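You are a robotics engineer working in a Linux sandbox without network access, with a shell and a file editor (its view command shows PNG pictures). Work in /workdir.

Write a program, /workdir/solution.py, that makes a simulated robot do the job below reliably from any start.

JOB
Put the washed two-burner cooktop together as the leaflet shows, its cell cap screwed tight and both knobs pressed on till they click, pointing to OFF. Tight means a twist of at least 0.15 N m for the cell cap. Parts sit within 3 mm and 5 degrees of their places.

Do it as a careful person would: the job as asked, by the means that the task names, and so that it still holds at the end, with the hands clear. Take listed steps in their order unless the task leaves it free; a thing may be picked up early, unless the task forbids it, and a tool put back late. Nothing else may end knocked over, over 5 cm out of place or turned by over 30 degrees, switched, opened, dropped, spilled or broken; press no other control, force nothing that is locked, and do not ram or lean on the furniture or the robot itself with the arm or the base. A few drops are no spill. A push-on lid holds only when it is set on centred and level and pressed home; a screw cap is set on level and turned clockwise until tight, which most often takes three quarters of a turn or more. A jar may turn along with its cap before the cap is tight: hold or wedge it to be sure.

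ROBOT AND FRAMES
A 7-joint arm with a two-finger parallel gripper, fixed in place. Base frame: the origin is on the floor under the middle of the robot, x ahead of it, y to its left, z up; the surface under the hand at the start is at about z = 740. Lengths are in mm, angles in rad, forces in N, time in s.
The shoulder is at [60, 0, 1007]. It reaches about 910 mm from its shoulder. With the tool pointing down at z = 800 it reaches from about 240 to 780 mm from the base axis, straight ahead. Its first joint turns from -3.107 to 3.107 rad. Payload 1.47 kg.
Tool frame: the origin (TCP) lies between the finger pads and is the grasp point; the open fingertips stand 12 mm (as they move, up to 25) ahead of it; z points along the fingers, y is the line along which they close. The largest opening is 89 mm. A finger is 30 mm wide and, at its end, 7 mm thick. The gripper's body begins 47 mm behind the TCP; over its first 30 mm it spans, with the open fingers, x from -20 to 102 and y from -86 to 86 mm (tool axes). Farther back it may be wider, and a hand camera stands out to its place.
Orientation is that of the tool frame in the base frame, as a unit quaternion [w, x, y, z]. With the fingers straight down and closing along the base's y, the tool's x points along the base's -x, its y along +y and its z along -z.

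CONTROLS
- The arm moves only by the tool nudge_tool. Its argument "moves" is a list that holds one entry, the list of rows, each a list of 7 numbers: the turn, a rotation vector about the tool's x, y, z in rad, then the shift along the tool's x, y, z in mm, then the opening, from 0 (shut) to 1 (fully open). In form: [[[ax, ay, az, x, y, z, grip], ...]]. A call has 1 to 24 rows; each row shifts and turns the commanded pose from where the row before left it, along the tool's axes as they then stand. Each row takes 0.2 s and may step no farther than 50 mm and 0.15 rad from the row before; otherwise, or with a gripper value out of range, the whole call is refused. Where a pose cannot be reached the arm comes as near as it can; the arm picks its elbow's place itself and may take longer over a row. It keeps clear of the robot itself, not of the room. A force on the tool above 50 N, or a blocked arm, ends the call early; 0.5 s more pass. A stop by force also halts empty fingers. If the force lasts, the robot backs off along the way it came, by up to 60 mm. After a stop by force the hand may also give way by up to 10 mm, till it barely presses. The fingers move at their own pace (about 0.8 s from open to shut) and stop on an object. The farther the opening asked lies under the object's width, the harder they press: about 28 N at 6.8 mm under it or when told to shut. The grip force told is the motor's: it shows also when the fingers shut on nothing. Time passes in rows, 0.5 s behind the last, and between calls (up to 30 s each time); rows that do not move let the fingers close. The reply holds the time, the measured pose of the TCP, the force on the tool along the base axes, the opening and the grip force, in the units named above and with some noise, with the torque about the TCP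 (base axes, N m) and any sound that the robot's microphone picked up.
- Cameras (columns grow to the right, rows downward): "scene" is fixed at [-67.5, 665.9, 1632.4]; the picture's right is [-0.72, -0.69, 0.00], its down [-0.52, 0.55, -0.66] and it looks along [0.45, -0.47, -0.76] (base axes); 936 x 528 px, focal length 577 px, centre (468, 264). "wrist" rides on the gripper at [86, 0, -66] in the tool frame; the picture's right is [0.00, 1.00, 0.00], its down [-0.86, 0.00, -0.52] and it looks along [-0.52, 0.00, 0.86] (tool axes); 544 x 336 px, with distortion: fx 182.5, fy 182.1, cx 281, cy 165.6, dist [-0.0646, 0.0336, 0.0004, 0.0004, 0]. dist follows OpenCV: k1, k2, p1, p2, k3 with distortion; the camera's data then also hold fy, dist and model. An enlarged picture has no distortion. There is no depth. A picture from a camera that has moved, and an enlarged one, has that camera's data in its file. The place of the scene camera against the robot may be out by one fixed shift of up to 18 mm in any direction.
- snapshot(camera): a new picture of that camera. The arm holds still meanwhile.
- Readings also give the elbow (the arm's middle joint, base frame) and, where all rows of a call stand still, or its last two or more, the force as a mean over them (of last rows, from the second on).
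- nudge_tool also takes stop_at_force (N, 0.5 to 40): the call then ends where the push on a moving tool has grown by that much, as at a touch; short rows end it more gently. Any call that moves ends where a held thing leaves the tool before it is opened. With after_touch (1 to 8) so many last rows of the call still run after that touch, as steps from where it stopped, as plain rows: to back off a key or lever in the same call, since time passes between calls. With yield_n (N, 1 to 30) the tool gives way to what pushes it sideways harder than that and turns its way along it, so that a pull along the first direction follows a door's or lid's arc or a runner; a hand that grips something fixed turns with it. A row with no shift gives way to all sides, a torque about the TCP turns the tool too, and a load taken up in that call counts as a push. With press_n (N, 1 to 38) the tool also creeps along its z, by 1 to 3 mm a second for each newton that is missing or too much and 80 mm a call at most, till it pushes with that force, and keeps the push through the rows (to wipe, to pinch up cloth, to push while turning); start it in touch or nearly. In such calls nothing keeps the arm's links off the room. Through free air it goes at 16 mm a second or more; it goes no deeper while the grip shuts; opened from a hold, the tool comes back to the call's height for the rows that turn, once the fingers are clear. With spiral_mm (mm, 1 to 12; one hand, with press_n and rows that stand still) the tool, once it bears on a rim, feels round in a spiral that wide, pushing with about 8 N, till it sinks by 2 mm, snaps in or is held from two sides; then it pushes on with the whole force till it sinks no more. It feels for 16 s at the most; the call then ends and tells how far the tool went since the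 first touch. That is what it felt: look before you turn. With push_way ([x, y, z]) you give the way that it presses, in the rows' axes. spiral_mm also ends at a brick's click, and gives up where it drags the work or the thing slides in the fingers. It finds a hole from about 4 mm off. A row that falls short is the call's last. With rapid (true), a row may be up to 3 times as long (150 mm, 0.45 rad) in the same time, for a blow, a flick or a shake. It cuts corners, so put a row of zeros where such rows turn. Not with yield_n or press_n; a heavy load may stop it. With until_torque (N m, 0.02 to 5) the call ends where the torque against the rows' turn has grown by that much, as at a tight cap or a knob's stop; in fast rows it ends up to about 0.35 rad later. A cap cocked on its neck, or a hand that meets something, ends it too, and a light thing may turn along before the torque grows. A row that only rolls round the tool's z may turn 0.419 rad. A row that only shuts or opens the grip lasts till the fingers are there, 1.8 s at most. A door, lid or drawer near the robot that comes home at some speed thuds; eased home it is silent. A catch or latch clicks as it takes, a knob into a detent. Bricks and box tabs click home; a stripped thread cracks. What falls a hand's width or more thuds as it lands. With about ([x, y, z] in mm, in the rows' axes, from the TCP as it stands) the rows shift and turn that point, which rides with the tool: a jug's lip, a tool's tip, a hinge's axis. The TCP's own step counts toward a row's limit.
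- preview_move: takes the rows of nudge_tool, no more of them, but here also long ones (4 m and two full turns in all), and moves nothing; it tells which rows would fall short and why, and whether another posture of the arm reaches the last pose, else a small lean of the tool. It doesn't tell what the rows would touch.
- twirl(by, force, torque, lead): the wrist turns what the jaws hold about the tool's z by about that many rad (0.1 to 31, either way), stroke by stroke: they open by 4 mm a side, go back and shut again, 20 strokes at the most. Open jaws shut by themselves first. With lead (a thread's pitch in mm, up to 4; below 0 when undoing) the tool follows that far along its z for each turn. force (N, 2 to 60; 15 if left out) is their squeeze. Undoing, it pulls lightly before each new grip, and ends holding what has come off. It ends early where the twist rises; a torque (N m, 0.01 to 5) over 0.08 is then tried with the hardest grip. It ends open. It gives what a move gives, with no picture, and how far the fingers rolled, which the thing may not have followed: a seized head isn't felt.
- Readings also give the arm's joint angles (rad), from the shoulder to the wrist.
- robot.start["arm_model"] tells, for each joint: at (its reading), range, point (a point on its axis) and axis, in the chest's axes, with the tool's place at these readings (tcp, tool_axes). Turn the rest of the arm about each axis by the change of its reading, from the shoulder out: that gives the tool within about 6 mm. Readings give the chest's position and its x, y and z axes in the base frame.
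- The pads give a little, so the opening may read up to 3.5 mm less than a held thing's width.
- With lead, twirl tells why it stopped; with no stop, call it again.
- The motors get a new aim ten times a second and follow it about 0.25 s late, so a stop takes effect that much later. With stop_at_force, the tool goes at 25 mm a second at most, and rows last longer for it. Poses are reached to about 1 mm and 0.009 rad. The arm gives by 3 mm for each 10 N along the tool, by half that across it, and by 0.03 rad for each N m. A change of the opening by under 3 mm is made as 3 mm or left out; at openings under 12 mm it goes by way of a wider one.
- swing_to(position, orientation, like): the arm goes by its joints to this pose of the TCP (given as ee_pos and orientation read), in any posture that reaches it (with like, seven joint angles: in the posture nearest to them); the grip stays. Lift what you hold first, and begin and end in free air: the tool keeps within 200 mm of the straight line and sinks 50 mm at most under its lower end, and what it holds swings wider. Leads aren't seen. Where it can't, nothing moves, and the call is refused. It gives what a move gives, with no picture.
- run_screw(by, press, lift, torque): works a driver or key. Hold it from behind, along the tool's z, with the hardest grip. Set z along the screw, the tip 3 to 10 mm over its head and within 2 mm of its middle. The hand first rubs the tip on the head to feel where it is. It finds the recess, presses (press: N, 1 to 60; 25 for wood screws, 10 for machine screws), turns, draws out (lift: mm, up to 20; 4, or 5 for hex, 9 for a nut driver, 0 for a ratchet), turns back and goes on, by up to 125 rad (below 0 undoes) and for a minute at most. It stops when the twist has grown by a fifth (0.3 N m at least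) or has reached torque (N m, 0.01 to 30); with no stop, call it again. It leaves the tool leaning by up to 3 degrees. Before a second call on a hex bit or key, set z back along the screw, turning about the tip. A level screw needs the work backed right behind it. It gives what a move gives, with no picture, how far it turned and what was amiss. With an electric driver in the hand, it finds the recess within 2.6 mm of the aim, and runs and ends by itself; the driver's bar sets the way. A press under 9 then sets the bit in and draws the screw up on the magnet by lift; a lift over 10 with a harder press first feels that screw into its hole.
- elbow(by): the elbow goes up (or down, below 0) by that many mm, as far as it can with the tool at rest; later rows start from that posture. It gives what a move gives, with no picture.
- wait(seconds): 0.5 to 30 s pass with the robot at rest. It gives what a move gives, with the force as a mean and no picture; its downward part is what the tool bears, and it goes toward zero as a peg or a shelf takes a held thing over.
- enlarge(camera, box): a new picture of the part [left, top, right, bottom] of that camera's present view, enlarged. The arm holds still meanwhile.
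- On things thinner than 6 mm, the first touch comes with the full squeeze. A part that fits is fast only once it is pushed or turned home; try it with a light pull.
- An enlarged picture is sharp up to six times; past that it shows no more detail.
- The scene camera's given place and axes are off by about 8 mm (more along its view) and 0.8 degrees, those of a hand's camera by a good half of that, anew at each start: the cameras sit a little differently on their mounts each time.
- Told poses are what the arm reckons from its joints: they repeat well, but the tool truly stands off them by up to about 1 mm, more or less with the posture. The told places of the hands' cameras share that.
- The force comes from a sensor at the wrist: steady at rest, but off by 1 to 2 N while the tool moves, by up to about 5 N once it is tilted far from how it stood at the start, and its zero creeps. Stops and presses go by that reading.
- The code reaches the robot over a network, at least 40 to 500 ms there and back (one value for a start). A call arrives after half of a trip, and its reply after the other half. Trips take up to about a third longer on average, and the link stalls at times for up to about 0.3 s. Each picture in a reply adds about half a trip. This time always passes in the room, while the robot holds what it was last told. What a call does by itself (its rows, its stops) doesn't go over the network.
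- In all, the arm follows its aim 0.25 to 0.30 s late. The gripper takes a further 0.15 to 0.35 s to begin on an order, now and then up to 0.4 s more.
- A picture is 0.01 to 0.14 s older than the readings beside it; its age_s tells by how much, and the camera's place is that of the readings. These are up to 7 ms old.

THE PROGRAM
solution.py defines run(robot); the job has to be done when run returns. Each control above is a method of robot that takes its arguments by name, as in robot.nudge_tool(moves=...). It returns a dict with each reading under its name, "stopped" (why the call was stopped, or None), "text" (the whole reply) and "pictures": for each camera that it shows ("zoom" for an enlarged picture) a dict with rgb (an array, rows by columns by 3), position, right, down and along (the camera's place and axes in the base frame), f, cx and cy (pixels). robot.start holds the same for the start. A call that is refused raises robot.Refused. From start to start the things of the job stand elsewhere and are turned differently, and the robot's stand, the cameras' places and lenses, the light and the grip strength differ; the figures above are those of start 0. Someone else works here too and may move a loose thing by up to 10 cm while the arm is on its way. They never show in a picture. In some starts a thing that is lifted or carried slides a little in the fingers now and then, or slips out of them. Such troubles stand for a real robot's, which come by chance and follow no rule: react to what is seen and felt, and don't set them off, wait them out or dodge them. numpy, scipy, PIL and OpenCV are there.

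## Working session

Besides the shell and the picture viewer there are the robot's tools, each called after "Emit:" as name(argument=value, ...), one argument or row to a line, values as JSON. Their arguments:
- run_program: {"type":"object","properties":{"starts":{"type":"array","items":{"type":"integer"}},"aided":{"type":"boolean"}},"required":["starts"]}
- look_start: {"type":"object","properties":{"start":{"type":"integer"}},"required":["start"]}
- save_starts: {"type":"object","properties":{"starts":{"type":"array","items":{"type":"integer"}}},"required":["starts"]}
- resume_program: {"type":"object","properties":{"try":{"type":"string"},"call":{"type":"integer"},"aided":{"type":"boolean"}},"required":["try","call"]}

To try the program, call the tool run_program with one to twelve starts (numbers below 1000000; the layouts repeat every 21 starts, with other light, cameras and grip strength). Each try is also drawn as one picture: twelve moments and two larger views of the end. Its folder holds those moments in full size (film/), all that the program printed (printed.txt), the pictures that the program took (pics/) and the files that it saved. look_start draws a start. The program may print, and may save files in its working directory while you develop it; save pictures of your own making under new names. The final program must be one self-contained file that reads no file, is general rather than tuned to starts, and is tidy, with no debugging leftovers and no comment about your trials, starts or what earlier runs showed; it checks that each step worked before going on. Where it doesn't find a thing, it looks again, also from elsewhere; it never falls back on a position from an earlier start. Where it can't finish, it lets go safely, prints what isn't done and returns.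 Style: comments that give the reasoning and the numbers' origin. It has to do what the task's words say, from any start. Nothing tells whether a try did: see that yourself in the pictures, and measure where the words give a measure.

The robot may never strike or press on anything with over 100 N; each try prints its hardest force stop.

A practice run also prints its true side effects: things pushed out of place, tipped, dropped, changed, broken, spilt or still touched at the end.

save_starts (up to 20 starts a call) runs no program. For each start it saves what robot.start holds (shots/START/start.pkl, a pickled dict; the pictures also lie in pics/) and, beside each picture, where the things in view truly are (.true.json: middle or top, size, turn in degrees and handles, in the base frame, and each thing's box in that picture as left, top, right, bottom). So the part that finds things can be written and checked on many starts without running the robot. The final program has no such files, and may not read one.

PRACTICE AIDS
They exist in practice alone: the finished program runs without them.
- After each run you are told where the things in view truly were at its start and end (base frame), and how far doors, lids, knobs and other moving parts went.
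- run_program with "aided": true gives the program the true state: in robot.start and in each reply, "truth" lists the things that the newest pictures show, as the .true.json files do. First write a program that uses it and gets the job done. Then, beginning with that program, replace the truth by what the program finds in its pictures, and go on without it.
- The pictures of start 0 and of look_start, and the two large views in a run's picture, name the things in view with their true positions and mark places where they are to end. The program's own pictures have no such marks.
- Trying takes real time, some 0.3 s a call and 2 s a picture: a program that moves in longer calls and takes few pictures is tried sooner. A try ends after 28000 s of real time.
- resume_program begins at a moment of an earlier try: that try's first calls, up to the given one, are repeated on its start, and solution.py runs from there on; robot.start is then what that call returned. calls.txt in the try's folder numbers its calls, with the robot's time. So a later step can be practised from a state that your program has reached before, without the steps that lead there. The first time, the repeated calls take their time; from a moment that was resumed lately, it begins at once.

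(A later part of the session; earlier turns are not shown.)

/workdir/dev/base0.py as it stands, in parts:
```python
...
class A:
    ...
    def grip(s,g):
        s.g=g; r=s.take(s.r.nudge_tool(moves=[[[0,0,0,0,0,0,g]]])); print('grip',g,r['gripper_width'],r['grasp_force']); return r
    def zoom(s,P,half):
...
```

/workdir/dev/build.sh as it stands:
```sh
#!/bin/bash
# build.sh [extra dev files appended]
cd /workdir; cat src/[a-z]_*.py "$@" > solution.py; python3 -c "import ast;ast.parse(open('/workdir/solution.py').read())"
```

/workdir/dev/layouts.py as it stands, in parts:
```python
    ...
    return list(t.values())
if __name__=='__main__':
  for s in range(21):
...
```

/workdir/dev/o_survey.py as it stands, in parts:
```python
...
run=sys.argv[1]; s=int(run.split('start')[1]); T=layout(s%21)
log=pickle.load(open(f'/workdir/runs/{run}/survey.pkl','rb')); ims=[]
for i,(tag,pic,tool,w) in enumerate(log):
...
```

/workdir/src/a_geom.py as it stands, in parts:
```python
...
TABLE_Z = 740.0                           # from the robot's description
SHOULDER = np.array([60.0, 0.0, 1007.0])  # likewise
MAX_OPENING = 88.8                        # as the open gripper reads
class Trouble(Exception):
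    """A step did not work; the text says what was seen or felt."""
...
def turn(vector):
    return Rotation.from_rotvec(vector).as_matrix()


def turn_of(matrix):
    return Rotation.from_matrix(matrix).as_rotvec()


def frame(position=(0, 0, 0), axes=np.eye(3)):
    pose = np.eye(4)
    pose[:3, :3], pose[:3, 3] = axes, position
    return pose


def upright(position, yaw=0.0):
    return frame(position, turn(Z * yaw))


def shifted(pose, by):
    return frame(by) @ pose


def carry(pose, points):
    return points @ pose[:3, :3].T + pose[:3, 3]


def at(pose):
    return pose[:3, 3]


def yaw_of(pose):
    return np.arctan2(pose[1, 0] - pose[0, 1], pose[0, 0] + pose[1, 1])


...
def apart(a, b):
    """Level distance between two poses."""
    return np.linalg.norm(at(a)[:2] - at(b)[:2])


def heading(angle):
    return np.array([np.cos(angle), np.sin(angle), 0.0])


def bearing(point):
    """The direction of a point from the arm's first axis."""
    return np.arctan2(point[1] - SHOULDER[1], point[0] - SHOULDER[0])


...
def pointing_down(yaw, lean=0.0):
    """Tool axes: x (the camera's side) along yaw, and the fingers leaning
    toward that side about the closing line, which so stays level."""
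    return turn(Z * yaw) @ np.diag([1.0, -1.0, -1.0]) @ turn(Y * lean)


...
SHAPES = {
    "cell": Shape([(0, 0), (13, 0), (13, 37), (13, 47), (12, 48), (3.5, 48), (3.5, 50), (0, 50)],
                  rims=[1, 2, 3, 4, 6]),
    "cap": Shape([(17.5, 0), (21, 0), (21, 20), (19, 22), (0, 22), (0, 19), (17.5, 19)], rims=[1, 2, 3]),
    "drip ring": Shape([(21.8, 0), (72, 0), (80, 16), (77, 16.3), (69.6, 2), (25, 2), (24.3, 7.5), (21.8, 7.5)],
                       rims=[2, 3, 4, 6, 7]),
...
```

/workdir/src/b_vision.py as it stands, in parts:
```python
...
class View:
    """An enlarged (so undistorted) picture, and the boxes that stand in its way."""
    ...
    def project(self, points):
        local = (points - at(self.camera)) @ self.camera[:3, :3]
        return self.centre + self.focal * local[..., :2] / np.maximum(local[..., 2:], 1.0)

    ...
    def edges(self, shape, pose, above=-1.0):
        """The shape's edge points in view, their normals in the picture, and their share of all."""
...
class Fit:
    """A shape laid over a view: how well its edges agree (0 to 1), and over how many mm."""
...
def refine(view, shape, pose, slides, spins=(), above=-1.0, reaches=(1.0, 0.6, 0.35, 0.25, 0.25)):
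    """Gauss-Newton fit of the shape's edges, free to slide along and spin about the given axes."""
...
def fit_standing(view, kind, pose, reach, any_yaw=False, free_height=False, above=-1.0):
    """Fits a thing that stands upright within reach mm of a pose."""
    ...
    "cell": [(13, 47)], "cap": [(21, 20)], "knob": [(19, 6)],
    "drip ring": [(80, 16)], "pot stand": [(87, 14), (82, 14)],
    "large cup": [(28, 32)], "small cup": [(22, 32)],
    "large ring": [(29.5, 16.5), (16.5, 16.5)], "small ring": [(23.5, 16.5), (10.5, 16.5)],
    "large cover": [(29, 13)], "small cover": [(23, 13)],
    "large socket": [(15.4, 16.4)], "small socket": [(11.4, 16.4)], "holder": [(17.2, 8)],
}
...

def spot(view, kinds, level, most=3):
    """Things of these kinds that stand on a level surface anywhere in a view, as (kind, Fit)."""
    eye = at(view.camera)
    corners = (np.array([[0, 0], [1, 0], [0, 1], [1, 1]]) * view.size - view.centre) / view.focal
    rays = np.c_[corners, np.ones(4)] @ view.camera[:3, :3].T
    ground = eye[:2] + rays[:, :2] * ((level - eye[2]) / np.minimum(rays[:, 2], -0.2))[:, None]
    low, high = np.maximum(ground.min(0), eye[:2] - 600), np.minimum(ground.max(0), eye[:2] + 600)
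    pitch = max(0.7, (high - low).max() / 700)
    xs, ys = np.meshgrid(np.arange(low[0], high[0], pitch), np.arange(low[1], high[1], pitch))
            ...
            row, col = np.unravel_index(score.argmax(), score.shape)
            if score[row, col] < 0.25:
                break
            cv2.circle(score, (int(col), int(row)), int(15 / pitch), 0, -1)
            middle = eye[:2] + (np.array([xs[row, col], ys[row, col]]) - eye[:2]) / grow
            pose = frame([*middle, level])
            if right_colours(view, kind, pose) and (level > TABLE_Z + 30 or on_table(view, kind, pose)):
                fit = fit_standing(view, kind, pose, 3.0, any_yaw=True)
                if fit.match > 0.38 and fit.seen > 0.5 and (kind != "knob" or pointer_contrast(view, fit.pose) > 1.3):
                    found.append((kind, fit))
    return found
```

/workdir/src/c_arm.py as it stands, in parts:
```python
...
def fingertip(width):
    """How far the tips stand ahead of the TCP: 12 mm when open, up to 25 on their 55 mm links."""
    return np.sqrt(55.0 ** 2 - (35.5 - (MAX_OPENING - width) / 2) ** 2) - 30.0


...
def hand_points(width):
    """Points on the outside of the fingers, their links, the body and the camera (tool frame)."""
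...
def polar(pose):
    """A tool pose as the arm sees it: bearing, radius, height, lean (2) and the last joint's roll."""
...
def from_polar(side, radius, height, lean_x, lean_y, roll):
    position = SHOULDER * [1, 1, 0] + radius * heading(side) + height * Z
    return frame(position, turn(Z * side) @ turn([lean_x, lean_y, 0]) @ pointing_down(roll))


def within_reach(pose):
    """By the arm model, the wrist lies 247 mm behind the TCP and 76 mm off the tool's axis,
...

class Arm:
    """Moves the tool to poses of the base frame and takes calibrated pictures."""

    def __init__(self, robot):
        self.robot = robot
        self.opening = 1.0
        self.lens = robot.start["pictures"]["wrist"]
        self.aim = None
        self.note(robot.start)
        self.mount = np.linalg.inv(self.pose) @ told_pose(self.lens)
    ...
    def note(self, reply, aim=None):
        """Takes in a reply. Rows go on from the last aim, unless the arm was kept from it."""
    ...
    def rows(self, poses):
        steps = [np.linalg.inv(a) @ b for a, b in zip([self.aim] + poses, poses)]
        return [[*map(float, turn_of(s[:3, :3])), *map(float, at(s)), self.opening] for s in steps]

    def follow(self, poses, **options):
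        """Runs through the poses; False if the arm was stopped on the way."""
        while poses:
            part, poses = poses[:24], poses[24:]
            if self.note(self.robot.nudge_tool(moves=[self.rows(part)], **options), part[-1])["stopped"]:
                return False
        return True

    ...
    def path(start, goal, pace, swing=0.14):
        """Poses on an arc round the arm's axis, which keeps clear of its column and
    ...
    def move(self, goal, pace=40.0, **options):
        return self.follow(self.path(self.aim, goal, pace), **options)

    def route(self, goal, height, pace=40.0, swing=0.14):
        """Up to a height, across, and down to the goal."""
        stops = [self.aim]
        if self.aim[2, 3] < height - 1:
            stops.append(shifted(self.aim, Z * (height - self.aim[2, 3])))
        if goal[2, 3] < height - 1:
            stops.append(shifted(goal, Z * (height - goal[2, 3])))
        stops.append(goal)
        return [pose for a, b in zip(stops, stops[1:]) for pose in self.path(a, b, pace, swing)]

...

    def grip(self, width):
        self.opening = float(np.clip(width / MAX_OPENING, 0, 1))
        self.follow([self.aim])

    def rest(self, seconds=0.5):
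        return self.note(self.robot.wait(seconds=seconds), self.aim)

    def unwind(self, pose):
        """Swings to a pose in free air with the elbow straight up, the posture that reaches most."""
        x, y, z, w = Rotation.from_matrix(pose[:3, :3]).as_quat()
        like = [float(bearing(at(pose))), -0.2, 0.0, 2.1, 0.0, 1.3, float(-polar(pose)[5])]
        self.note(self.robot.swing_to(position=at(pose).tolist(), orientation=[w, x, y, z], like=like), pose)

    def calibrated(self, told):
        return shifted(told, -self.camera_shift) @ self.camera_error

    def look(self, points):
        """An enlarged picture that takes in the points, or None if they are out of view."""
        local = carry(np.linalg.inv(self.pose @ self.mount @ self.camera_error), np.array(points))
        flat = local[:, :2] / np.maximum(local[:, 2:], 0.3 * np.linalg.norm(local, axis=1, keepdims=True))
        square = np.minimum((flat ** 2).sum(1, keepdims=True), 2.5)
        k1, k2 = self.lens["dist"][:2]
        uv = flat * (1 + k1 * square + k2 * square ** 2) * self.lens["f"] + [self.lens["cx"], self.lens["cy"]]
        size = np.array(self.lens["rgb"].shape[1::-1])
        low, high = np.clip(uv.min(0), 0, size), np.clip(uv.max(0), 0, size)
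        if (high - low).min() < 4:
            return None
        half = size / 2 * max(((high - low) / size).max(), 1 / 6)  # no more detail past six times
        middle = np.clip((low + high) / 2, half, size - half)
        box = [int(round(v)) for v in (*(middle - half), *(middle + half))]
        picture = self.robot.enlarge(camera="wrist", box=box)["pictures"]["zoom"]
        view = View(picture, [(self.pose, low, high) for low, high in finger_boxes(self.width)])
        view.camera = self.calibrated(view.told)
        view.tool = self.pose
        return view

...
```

View /tmp/m.png

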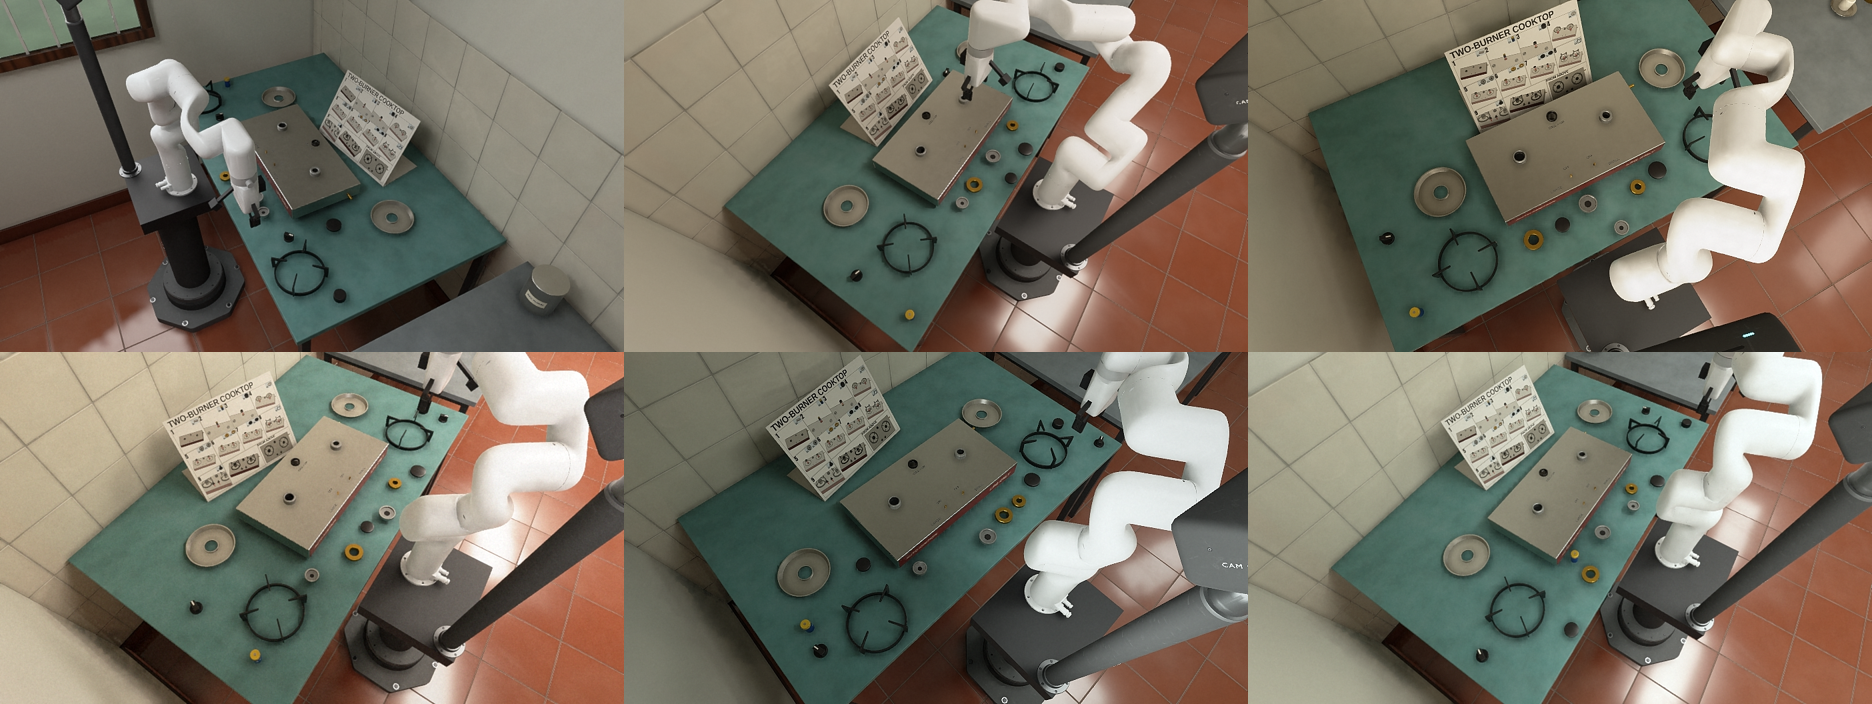

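```bash
cd /workdir && cat > src/d_room.py <<'EOF'


# ------------------------------------------------------- what stands where

DECK_Z = TABLE_Z + 75.0
# Fixtures in the cooktop's own axes (x to the back, where OFF is), as measured in pictures.
FIXTURES = {"large socket": (15, 150, 0), "small socket": (15, -150, 0), "holder": (95, 0, 0),
            "left spindle": (-108, 40, 0), "right spindle": (-108, -40, 0)}
BODY = (np.array([-145.0, -275, -75]), np.array([145.0, 275, 0]))
# Its gas inlet, and the leaflet that leans back behind it, in two steps.
SURROUNDINGS = [(np.array([40.0, -305, -60]), np.array([130.0, -275, -15])),
                (np.array([205.0, -250, -75]), np.array([450.0, 250, 40])),
                (np.array([260.0, -250, -75]), np.array([450.0, 250, 195]))]


class Thing:
    """A part or fixture and where it was last seen."""

    def __init__(self, kind, pose, fitted=False):
        self.kind, self.shape, self.pose, self.fitted = kind, SHAPES[kind], pose, fitted

    def posts(self):
        """Upright cylinders (x, y, top, radius) that cover it."""
        if self.kind == "pot stand":
            tops = [(*(84.5 * heading(a))[:2], 14) for a in np.arange(48) * np.pi / 24]
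            tops += [(*(r * heading(a))[:2], 66) for a in np.arange(4) * np.pi / 2 for r in range(47, 96, 8)]
            return np.c_[carry(self.pose, np.array(tops)), np.full(len(tops), 5.0)]
        if self.kind == "drip ring":
            tops = [(*(75 * heading(a))[:2], 16) for a in np.arange(48) * np.pi / 24]
            return np.c_[carry(self.pose, np.array(tops)), np.full(len(tops), 6.0)]
        return np.array([[*carry(self.pose, Z * self.shape.height), self.shape.radius]])

    def hull(self):
        """Points round its foot and its top, in its own axes."""
        return np.array([self.shape.radius * heading(a) + z * Z
                         for a in np.arange(16) * np.pi / 8 for z in (0, self.shape.height)])


class Room:
    """The cooktop, its fixtures and the parts: all that the hand has to keep clear of."""

    def __init__(self):
        self.cooktop = None
        self.fixtures = {}
        self.parts = []

    def set_cooktop(self, places):
        """Lays the cooktop's axes through the seen places of its sockets and holder."""
        own = np.array([FIXTURES[name] for name in places], float)
        seen = np.array(list(places.values()))
        a, b = ((p - p.mean(0))[:, :2] @ [1, 1j] for p in (own, seen))
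        axes = turn(Z * np.angle((b * a.conj()).sum()))
        self.cooktop = frame(seen.mean(0) - axes @ own.mean(0), axes)
        self.fixtures = {name: Thing(name if name in SHAPES else "spindle", self.cooktop @ frame(place), True)
                         for name, place in FIXTURES.items()}
        return np.abs(carry(self.cooktop, own) - seen)[:, :2].max()

    def blinds(self):
        return [(self.cooktop, BODY[0] + 1, BODY[1] - 1)] if self.cooktop is not None else []

    def clearance(self, points, but=()):
        """The least distance from any of the points to anything but the table."""
        posts = np.vstack([t.posts() for t in [*self.fixtures.values(), *self.parts] if t not in but])
        low = points[points[:, 2] < posts[:, 2].max() + 60]
        gaps = np.dstack([np.linalg.norm(low[:, None, :2] - posts[:, :2], axis=2) - posts[:, 3],
                          low[:, None, 2] - posts[:, 2]]).reshape(-1, 2)
        own = carry(np.linalg.inv(self.cooktop), points)
        least = 60.0
        for gap in [gaps] + [np.maximum(a - own, own - b) for a, b in [BODY] + SURROUNDINGS]:
            if len(gap):
                least = min(least, (np.linalg.norm(np.maximum(gap, 0), axis=1) + np.minimum(gap.max(1), 0)).min())
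        return least
EOF
cat > src/e_job.py <<'EOF'


# --------------------------------------------------------------------- job

class Fitting:
    """How a part is held and seated.

    width: between the pads. tip: the fingertips' height over its foot.
    gap: room for each finger on the way down. seat: its foot's height over
    the deck when home. entry: how far above that it first meets its seat.
    """

    def __init__(self, width, tip, gap, seat, entry):
        self.width, self.tip, self.gap, self.seat, self.entry = width, tip, gap, seat, entry


FITTINGS = {
    "cell": Fitting(26, 28, 12, -37, 46),
    "cap": Fitting(42, 6, 10, 1, 12),
    "drip ring": Fitting(48.6, 2.8, 8, 0, 18),
    "large cup": Fitting(56, 17, 9, 6, 12), "small cup": Fitting(44, 17, 9, 6, 12),
    "large ring": Fitting(60, 7.5, 9, 32, 6), "small ring": Fitting(48, 7.5, 9, 32, 6),
    "large cover": Fitting(58, 7, 9, 43, 6), "small cover": Fitting(46, 7, 9, 43, 6),
    "pot stand": Fitting(5, 46, 12, 0, 16),
    "knob": Fitting(13.5, 10.5, 10, 2, 12),
}
STEPS = [("cell", "holder"), ("cap", "holder"),
         ("drip ring", "large socket"), ("drip ring", "small socket"),
         ("large cup", "large socket"), ("small cup", "small socket"),
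         ("large ring", "large socket"), ("small ring", "small socket"),
         ("large cover", "large socket"), ("small cover", "small socket"),
         ("pot stand", "large socket"), ("pot stand", "small socket"),
         ("knob", "left spindle"), ("knob", "right spindle")]
KINDS = [kind for kind, _ in STEPS]
LOOK_DOWN = 0.54  # the lean at which the hand camera looks straight down
# Bearing and radius of the table patches that are searched, each about 380 x 600 mm.
STATIONS = [(0, 270), (0.7, 330), (1.25, 560), (0.85, 700), (0.5, 720),
            (-0.5, 720), (-0.85, 700), (-1.25, 560), (-0.7, 330)]


class Grasp:
    """A way to hold a part: its pose in the tool frame, and the fingers' opening round it."""

    def __init__(self, held, width, gap, lean):
        self.held, self.width, self.opening, self.lean = held, width, width + 2 * gap, lean

    def tool(self, part_pose):
        return part_pose @ np.linalg.inv(self.held)


def grasp_of(width, tip, gap, yaw, lean, offset=0.0):
    """Leaning fingers hold by their lower corner, which is set on the part's axis."""
    axes = pointing_down(yaw, lean)
    corner = np.array([-15 * np.sign(lean), 0, fingertip(width)])
    touch = corner * [min(abs(lean) / 0.3, 0.85), 1, 1]
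    position = offset * heading(yaw) - (axes @ touch) * [1, 1, 0] + (tip - (axes @ corner)[2]) * Z
    return Grasp(np.linalg.inv(frame(position, axes)), width, gap, lean)


class Job:
    def __init__(self, robot):
        self.robot = robot
        self.arm = Arm(robot)
        self.room = Room()
        self.load = None  # (part, grasp) while something is held

    # ---- looking

    def look_at(self, pose, radius, height):
        view = self.arm.look_at(pose, radius, height)
        if view is None:
            raise Trouble("the place is out of the camera's view")
        view.blinds += self.room.blinds()
        return view

    def find_cooktop(self):
        arm = self.arm
        arm.unwind(frame([430, 0, 1100], pointing_down(0, LOOK_DOWN)))
        names = ["large socket", "small socket", "holder"]
        seen = {name: [] for name in names}
        for x, y, half in [(540, 0, 290), (540, 130, 190), (540, -130, 190), (460, 0, 290), (620, 0, 290)]:
            arm.move(frame([x - 110, y, 1100 if half > 200 else 1030], pointing_down(0, LOOK_DOWN)))
            view = arm.look(np.array([(x + a * 0.6 * half, y + b * half, DECK_Z) for a in (-1, 1) for b in (-1, 1)]))
            for name, fit in spot(view, names, DECK_Z, most=4, least=0.3):
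                seen[name].append(at(fit.pose))
            trios = [dict(zip(names, trio)) for trio in itertools.product(*seen.values())]
            # The uncalibrated camera sees the layout up to 3 % too large or small.
            if trios and self.room.set_cooktop(min(trios, key=self.room.set_cooktop)) < 10:
                return
        raise Trouble("the cooktop was not found")

    def calibrate(self):
        """Finds how the camera truly sits on the hand from views of the fixtures from all
        sides: only with the right pose do they all agree. It also fixes the cooktop's place."""
        arm, room = self.arm, self.room
        sightings = []
        for name, yaw, lean, distance, also in [
                ("large socket", 0, 0, 200, ["small socket"]), ("large socket", 0, 0, 60, []),
                ("large socket", 1.3, 0.5, 80, []), ("large socket", 2.7, 0, 60, []),
                ("holder", 1.5, 0, 130, ["small socket"]), ("holder", 0, 0, 55, []),
                ("small socket", -2.7, 0, 60, []), ("small socket", -1.3, 0.5, 80, []),
                ("small socket", 0, 0, 60, [])]:
            target, axes = at(room.fixtures[name].pose), pointing_down(yaw + bearing(at(room.fixtures[name].pose)), lean)
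            arm.move(frame(target + 10 * Z - distance * axes[:, 2], axes))
            arm.rest()
            for seen in [name] + also:
                view = arm.look_at(room.fixtures[seen].pose, 36, 18)
                if view is not None:
                    sightings.append((seen, view))
        arm.set_mount([view for _, view in sightings])
        for reach in (12, 4, 2):
            fits = [(name, view, fit_standing(view, name, room.fixtures[name].pose, reach, free_height=True))
                    for name, view in sightings]
            fits = [(name, view, carry(np.linalg.inv(view.camera), at(fit.pose) + 12 * Z))
                    for name, view, fit in fits if fit.match > 0.3]

            def unpack(values):
                return (frame(values[:3], turn(values[3:6] / 100)),
                        room.cooktop @ upright(values[6:9], values[9] / 100))

            def errors(values):
                error, cooktop = unpack(values)
                terms = [values[:6] / [8, 8, 8, 1, 1, 1], [(cooktop[2, 3] - DECK_Z) / 0.7]]
                for name, view, point in fits:
                    camera = shifted(view.told, -arm.camera_shift) @ error
                    miss = carry(np.linalg.inv(camera) @ cooktop, np.add(FIXTURES[name], 12 * Z)) - point
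                    ray = point / np.linalg.norm(point)
                    # Across the line of sight a fit is good to 0.25 mm, along it to 1 % of the distance.
                    terms += [(miss - ray * (miss @ ray)) / 0.25, [miss @ ray / (0.01 * np.linalg.norm(point))]]
                return np.concatenate(terms)

            best = least_squares(errors, np.zeros(10), loss="soft_l1")
            arm.camera_error, cooktop = unpack(best.x)
            room.set_cooktop({name: carry(cooktop, np.array(place)) for name, place in FIXTURES.items()})
            for _, view in sightings:
                view.camera = arm.calibrated(view.told)
        self.report("calibration", best.x, len(fits), len(sightings), np.median(np.abs(best.fun)))
        if len(fits) < 7 or np.median(np.abs(best.fun)) > 1.5:
            raise Trouble("the views of the cooktop do not agree")

    def report(self, *things):
        pass

    def scan(self, side, radius, kinds):
        """Looks straight down on a patch of the table."""
        self.travel(from_polar(side, max(radius - 100, 260), 1090, 0, -LOOK_DOWN, 0))
        patch = upright(SHOULDER * [1, 1, 0] + radius * heading(side) + TABLE_Z * Z, side)
        view = self.arm.look(carry(patch, np.array([(190 * a, 300 * b, 0) for a in (-1, 1) for b in (-1, 1)])))
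        view.blinds += self.room.blinds()
        return spot(view, kinds, TABLE_Z)

    def survey(self):
        found = [hit for side, radius in STATIONS for hit in self.scan(side, radius, set(KINDS))]
        for kind, fit in sorted(found, key=lambda hit: -hit[1].evidence):
            thing = Thing(kind, fit.pose)
            if (sum(p.kind == kind for p in self.room.parts) < KINDS.count(kind)
                    and not any(self.overlap(thing, p) for p in self.room.parts)):
                self.room.parts.append(thing)
                self.report("survey", kind, at(fit.pose), fit.match, fit.evidence)

    @staticmethod
    def overlap(a, b):
        small, large = sorted((a.shape.radius, b.shape.radius))
        inside_stand = "pot stand" in (a.kind, b.kind) and apart(a.pose, b.pose) + small < 82
        return apart(a.pose, b.pose) < small + large - 6 and not inside_stand

    # ---- moving

    def bulk(self):
        """Points on the hand and on what it holds, in the tool frame."""
        points = hand_points(self.arm.width)
        if self.load:
            part, grasp = self.load
            points = np.vstack([points, carry(grasp.held, part.hull())])
        return points

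    def travel(self, goal):
        """Goes to a pose on the lowest route that clears everything on the way."""
        arm, points = self.arm, self.bulk()
        but = self.load[:1] if self.load else ()
        for height in np.arange(min(arm.aim[2, 3], goal[2, 3]), 1150, 15.0):
            up, across, down = arm.route(goal, height)
            between = Arm.path((up or [arm.aim])[-1], across[-1], 12.0)
            if self.room.clearance(np.vstack([carry(pose, points) for pose in between]), but) > 14:
                break
        if not arm.follow(up + across + down):
            raise Trouble("the arm was stopped on its way: " + str(arm.reply["stopped"]))

    def choose_grasp(self, part, seat):
        """The most upright grasp that is in reach and leaves the hand room, both at the part and at its seat."""
        fitting, side, yaw = FITTINGS[part.kind], bearing(at(part.pose)), yaw_of(part.pose)
        options = []
        for lean in np.r_[np.arange(0, 0.85, 0.06), -0.06, -0.12, -0.18, -0.24, -0.3]:
            if part.kind == "pot stand":
                grasps = [grasp_of(fitting.width, fitting.tip, fitting.gap, k * np.pi / 2, lean, offset)
                          for k in range(4) for offset in (60, -60)] if lean == 0 else []
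            elif part.kind == "knob":
                grasps = [grasp_of(fitting.width, fitting.tip, fitting.gap, 0, 0)] if lean == 0 else []
                grasps += [grasp_of(38, 1.5, 9, side + roll - yaw, lean) for roll in np.arange(-10, 11) * 0.25]
            else:
                grasps = [grasp_of(fitting.width, fitting.tip, fitting.gap, side + roll - yaw, lean)
                          for roll in np.arange(-10, 11) * 0.25]
            for grasp in grasps:
                tool = grasp.tool(part.pose)
                if not (within_reach(tool) and within_reach(self.hover(tool))):
                    continue
                points = hand_points(grasp.opening)
                room = self.room.clearance(np.vstack([carry(tool @ frame(-back * Z), points) for back in (0, 20, 45, 70)]), [part])
                cost = 10 * abs(lean) + 0.3 * abs(polar(tool)[5]) + 0.6 * max(0, 12 - room) + 5 * max(0, 3 - room)
                cost += 20 * (part.kind == "knob" and grasp.width > 20)
                options.append((cost, room, grasp))
        for cost, room, grasp in sorted(options, key=lambda option: option[0])[:12]:
            tool = grasp.tool(part.pose)
            if self.arm.can_follow(sum(self.arm.route(self.hover(tool), 900), []), [tool]):
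                self.report("grasp", part.kind, polar(tool), room)
                return grasp
        raise Trouble(f"the {part.kind} is out of reach")

    @staticmethod
    def hover(tool):
        return tool @ frame(-70 * Z)

    def measure(self, thing, reach, **options):
        """Fits a thing in a close picture; its pose is taken over if the fit is good."""
        view = self.look_at(thing.pose, thing.shape.radius + reach + 3, thing.shape.height)
        fit = fit_standing(view, thing.kind, thing.pose, reach, **options)
        self.report("measure", thing.kind, at(fit.pose), yaw_of(fit.pose), at(fit.pose) - at(thing.pose), fit.match, view, fit)
        if fit.match > 0.35:
            thing.pose = fit.pose
        return fit.match > 0.35

    def in_hand(self):
        """Measures how the part sits in the fingers. Between flat pads it can only slide along
        them and swing about the closing line."""
        part, grasp = self.load
        pose = self.arm.pose @ grasp.held
        view = self.look_at(pose, part.shape.radius + 6, part.shape.height)
        pose = view.tool @ grasp.held
        axes = view.tool[:3, :3].T
        fit = refine(view, part.shape, pose, axes, [axes[1]] + ([axes[2]] if part.shape.period else []),
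                     reaches=(2, 1.5, 1.0, 0.6, 0.35, 0.25, 0.25))
        change = np.linalg.inv(view.tool) @ fit.pose
        self.report("in hand", part.kind, at(change) - at(grasp.held), turn_of(change[:3, :3] @ grasp.held[:3, :3].T),
                    fit.match, Fit(view, part.shape, pose).match, view, fit)

    def pick(self, part, seat):
        arm = self.arm
        grasp = self.choose_grasp(part, seat)
        arm.opening = grasp.opening / MAX_OPENING
        self.travel(self.hover(grasp.tool(part.pose)))
        arm.rest()
        if not self.measure(part, 8):
            raise Trouble(f"the {part.kind} is not where it was")
        tool = grasp.tool(part.pose)
        arm.move(tool @ frame(-(part.shape.height - FITTINGS[part.kind].tip + 12) * Z), 20)
        if not arm.move(tool, 4, stop_at_force=6):
            raise Trouble("the fingers met something on the way down")
        self.measure(part, 3)
        arm.grip(0)
        self.report("shut", arm.width, arm.reply["grasp_force"], arm.force)
        if abs(arm.width - grasp.width + 1) > 4:
            raise Trouble(f"the fingers shut to {arm.width:.0f} mm on the {part.kind}")
        self.measure(part, 3)
        grasp.held = np.linalg.inv(arm.pose) @ part.pose
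        self.load = part, grasp
        arm.move(shifted(arm.aim, 20 * Z), 8)
        self.in_hand()

    def seat_pose(self, kind, fixture):
        yaw = yaw_of(self.room.cooktop) + (np.pi / 4 if kind == "pot stand" else 0)
        return upright(at(self.room.fixtures[fixture].pose) + FITTINGS[kind].seat * Z, yaw)

    def best_turn(self, seat, any_yaw=False):
        """The seat turned, as far as the part's symmetry lets it, to suit the hand."""
        part, grasp = self.load
        period = 0.2 if any_yaw or not part.shape.period else part.shape.period
        options = []
        for yaw in np.arange(0, 2 * np.pi - 0.01, period):
            pose = seat @ upright((0, 0, 0), yaw)
            tool = grasp.tool(pose)
            if within_reach(tool):
                body = hand_points(grasp.opening)
                room = self.room.clearance(carry(tool, body[body[:, 2] < -20]), [part])
                options.append((abs(polar(tool)[5]) + 0.5 * max(0, 12 - room), pose))
        return min(options, key=lambda option: option[0])[1]

    def place(self, seat):
        arm = self.arm
        part, grasp = self.load
        fitting = FITTINGS[part.kind]
        seat = self.best_turn(seat)
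        self.travel(grasp.tool(shifted(seat, (fitting.entry + 16) * Z)))
        arm.rest()
        self.in_hand()
        goal = grasp.tool(seat)
        arm.move(shifted(goal, (fitting.entry + 4) * Z), 6)
        self.report("above", at(arm.pose) - at(goal), arm.force)
        low = 22 if part.kind == "cell" else -5
        arm.move(shifted(goal, low * Z), 1.5, stop_at_force=7)
        self.report("down", at(arm.pose) - at(goal), arm.force, arm.reply["text"])
        if part.kind == "knob":
            arm.move(shifted(goal, -12 * Z), 1.0, stop_at_force=28)
            self.report("press", at(arm.pose) - at(goal), arm.force, arm.reply["text"])
        self.let_go(seat)
        if part.kind == "cap":
            self.screw(part)
        part.fitted = True

    def let_go(self, pose):
        arm = self.arm
        part, grasp = self.load
        arm.grip(grasp.opening)
        self.load = None
        part.pose = pose
        arm.move(self.hover(arm.aim), 20)
        arm.rest()
        self.measure(part, 5, free_height=True, above=DECK_Z + 9 - pose[2, 3] if part.kind == "cell" else -1)

    def screw(self, cap):
        arm = self.arm
        grasp = grasp_of(42, 6, 8, bearing(at(cap.pose)) - yaw_of(cap.pose), 0)
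        tool = grasp.tool(cap.pose)
        arm.move(self.hover(tool))
        arm.move(tool, 6, stop_at_force=6)
        reply = arm.note(self.robot.twirl(by=20, force=25, torque=0.3, lead=3))
        arm.opening = grasp.opening / MAX_OPENING
        self.report("twirl", reply["text"])
        arm.grip(grasp.opening)
        arm.move(self.hover(tool), 20)
        self.measure(cap, 5, free_height=True)

    def install(self, kind, fixture):
        seat = self.seat_pose(kind, fixture)
        part = min((p for p in self.room.parts if p.kind == kind and not p.fitted), key=lambda p: apart(p.pose, seat))
        self.pick(part, seat)
        if kind == "knob" and self.load[1].width > 20:
            spot = self.best_turn(upright(self.spare, 0))
            self.travel(self.load[1].tool(shifted(spot, 20 * Z)))
            self.arm.move(self.load[1].tool(shifted(spot, -1 * Z)), 2, stop_at_force=5)
            self.let_go(spot)
            self.pick(part, seat)
        self.place(seat)


def run(robot):
    job = Job(robot)
    job.find_cooktop()
    job.calibrate()
    job.survey()
    job.spare = at([p for p in job.room.parts if p.kind == "pot stand"][0].pose).copy()
    for kind, fixture in STEPS:
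        job.install(kind, fixture)
EOF
python3 - <<'EOF'
import re
p='/workdir/src/b_vision.py'; s=open(p).read()
s=s.replace("def spot(view, kinds, level, most=3):","def spot(view, kinds, level, most=3, least=0.38):").replace("if fit.match > 0.38 and","if fit.match > least and")
open(p,'w').write(s)
p='/workdir/src/c_arm.py'; s=open(p).read()
old=s[s.index("    def route(self"):s.index("    def grip(self")]
new='''    def route(self, goal, height):
        """Three legs: up to a height, across, and down to the goal."""
        first, last = (pulled_in(shifted(pose, Z * (height - pose[2, 3]))) if pose[2, 3] < height - 1 else pose
                       for pose in (self.aim, goal))
        return (self.path(self.aim, first, 40) if first is not self.aim else [], self.path(first, last, 42),
                self.path(last, goal, 40) if last is not goal else [])

    def can_follow(self, way, ends):
        keep = np.unique(np.linspace(0, len(way) - 1, 20).round().astype(int))
        try:
            reply = self.robot.preview_move(moves=[self.rows([way[i] for i in keep] + ends)])
        except self.robot.Refused:
            return False
        return "would fall short" not in reply["text"]

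'''
s=s.replace(old,new)
s=s.replace('''class Arm:
''','''def pulled_in(pose):
    """The pose, brought toward the middle of the arm's reach as far as it has to be."""
    side, radius = polar(pose)[:2]
    for step in range(0, 200, 5):
        nearer = shifted(pose, heading(side) * step * np.sign(450 - radius))
        if within_reach(nearer):
            return nearer
    return pose


class Arm:
''')
s=s.replace('''    def calibrated(self, told):''','''    def set_mount(self, views):
        """Splits the told camera places into a mount on the tool and a fixed shift."""
        system = np.vstack([np.c_[view.reading[:3, :3], np.eye(3)] for view in views])
        places = np.concatenate([at(view.told) - at(view.reading) for view in views])
        place, self.camera_shift = np.split(np.linalg.lstsq(system, places, rcond=None)[0], 2)
        axes = Rotation.from_matrix([view.reading[:3, :3].T @ view.told[:3, :3] for view in views]).mean()
        self.mount = frame(place, axes.as_matrix())

    def calibrated(self, told):''')
s=s.replace('''        view.tool = self.pose
''','''        view.reading = self.pose
        view.tool = shifted(view.told, -self.camera_shift) @ np.linalg.inv(self.mount)
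''')
open(p,'w').write(s)
EOF
cat > dev/t_debug.py <<'EOF'


import pickle, time as _time, traceback
np.set_printoptions(precision=2, suppress=True, linewidth=200)
_log = open('log.txt', 'w'); _views = []
def _report(self, *things):
    words = []
    view = [t for t in things if isinstance(t, View)]; fit = [t for t in things if isinstance(t, Fit)]
    for t in things:
        if isinstance(t, (View, Fit)): continue
        words.append(f"{t:.2f}" if isinstance(t, float) else str(t).replace('\n', ' | '))
    if view:
        v = view[0]; n = len(_views)
        _views.append(dict(tag=things[0], kind=things[1], rgb=v.rgb, f=v.focal, centre=v.centre, told=v.told, camera=v.camera, tool=v.tool, blinds=v.blinds, pose=fit[0].pose if fit else None))
        pickle.dump(_views[-1], open(f'v{n:03d}.pkl', 'wb'))
        words.append(f"[v{n}]")
    _log.write(f"{self.arm.reply['time_s']:.0f}s " + ' '.join(words) + '\n'); _log.flush()
Job.report = _report
_run = run
def run(robot):
    t = _time.time()
    try:
        _run(robot)
    except Exception:
        _log.write(traceback.format_exc()); print(traceback.format_exc()[-600:])
    _log.write(f'real {_time.time()-t:.0f} cpu {_time.process_time():.0f}\n'); _log.flush()
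EOF
cat > dev/views.py <<'EOF'
import sys,pickle,glob
exec(''.join(open(f).read() for f in sorted(glob.glob('/workdir/src/[a-z]_*.py'))))
from PIL import Image, ImageDraw
np.set_printoptions(precision=2,suppress=True,linewidth=200)
def rundir(r): return sorted(glob.glob('/workdir/runs/'+r+'*'))[0]
def load(r,n):
    d=pickle.load(open(f'{rundir(r)}/v{n:03d}.pkl','rb')); t=d['told']
    v=View(dict(rgb=d['rgb'],f=d['f'],cx=d['centre'][0]+.5,cy=d['centre'][1]+.5,position=at(t),right=t[:3,0],down=t[:3,1],along=t[:3,2]),d['blinds'])
    v.camera=d['camera']; v.tool=d['tool']; return v,d
def draw(v,kind,pose,text='',gamma=0.7):
    im=(255*(v.rgb/255.)**gamma).astype(np.uint8)
    if pose is not None and kind in SHAPES:
        for u in v.project(v.edges(SHAPES[kind],pose)[0]): im[int(round(u[1])),int(round(u[0]))]=(255,0,0)
    im=Image.fromarray(im); ImageDraw.Draw(im).text((2,2),text,fill=(255,255,0)); return im
def mont(ims,cols=3):
    M=Image.new('RGB',(544*cols,334*((len(ims)+cols-1)//cols)))
    for i,im in enumerate(ims): M.paste(im,((i%cols)*544,(i//cols)*334))
    M.save('/tmp/m.png')
if __name__=='__main__':
    ns=[]
    for a in sys.argv[3:]:
        lo,_,hi=a.partition('-'); ns+=range(int(lo),int(hi or lo)+1)
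    ims=[]
    for n in ns:
        v,d=load(sys.argv[1],n); ims.append(draw(v,d['kind'],d['pose'],f"{n} {d['tag']} {d['kind']}"))
    mont(ims,int(sys.argv[2]))
EOF
dev/build.sh dev/t_debug.py && echo ok
```

```text
ok
```

Emit:
run_program(
  starts=[0],
)

```text
start 0: the program ran to its end; ended at 652 s after 362 calls; force stops 0; side effects: none; picture: runs/011_start0/film.png
truly, at the start (base frame, mm): drip ring middle [729.0, 406.0, 748.0], turned -65.0 degrees; large burner cup middle [366.0, -81.0, 756.0], turned -90.0 degrees; large flame ring middle [313.0, 101.0, 748.0], turned 168.0 degrees; large flame cover middle [317.0, -269.0, 747.0], turned 58.0 degrees; pot stand middle [418.0, 418.0, 773.0], turned -59.0 degrees; drip ring middle [733.0, -421.0, 748.0], turned -4.0 degrees; small burner cup middle [297.0, -8.0, 756.0], turned -62.0 degrees; small flame ring middle [336.0, -155.0, 748.0], turned 164.0 degrees; small flame cover middle [352.0, 215.0, 747.0], turned 142.0 degrees; pot stand middle [380.0, -466.0, 773.0], turned 25.0 degrees; igniter cell middle [375.0, 610.0, 765.0], turned 107.0 degrees; control knob middle [515.0, 593.0, 753.0], turned 59.0 degrees; control knob middle [556.0, -434.0, 753.0], turned 34.0 degrees; cell cap middle [332.0, -645.0, 751.0], turned 59.0 degrees; two-burner cooktop middle [565.0, -15.0, 786.0], turned -90.0 degrees
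truly, at the end (base frame, mm): drip ring middle [581.0, 149.0, 823.0], turned -81.0 degrees; large burner cup middle [580.0, 150.0, 833.0], turned -56.0 degrees; large flame ring middle [580.0, 151.0, 851.0], turned 129.0 degrees; large flame cover middle [579.0, 150.0, 861.0], turned 115.0 degrees; pot stand middle [579.0, 151.0, 848.0], turned -90.0 degrees; drip ring middle [580.0, -150.0, 823.0], turned 7.0 degrees; small burner cup middle [580.0, -150.0, 833.0], turned -78.0 degrees; small flame ring middle [580.0, -150.0, 851.0], turned -70.0 degrees; small flame cover middle [580.0, -150.0, 861.0], turned -35.0 degrees; pot stand middle [581.0, -150.0, 848.0], turned 0.0 degrees; control knob middle [457.0, -40.0, 829.0], turned -91.0 degrees; control knob middle [457.0, 40.0, 829.0], turned -89.0 degrees; cell cap middle [660.0, 0.0, 826.0], turned 130.0 degrees; two-burner cooktop middle [565.0, -15.0, 786.0], turned -90.0 degrees
```

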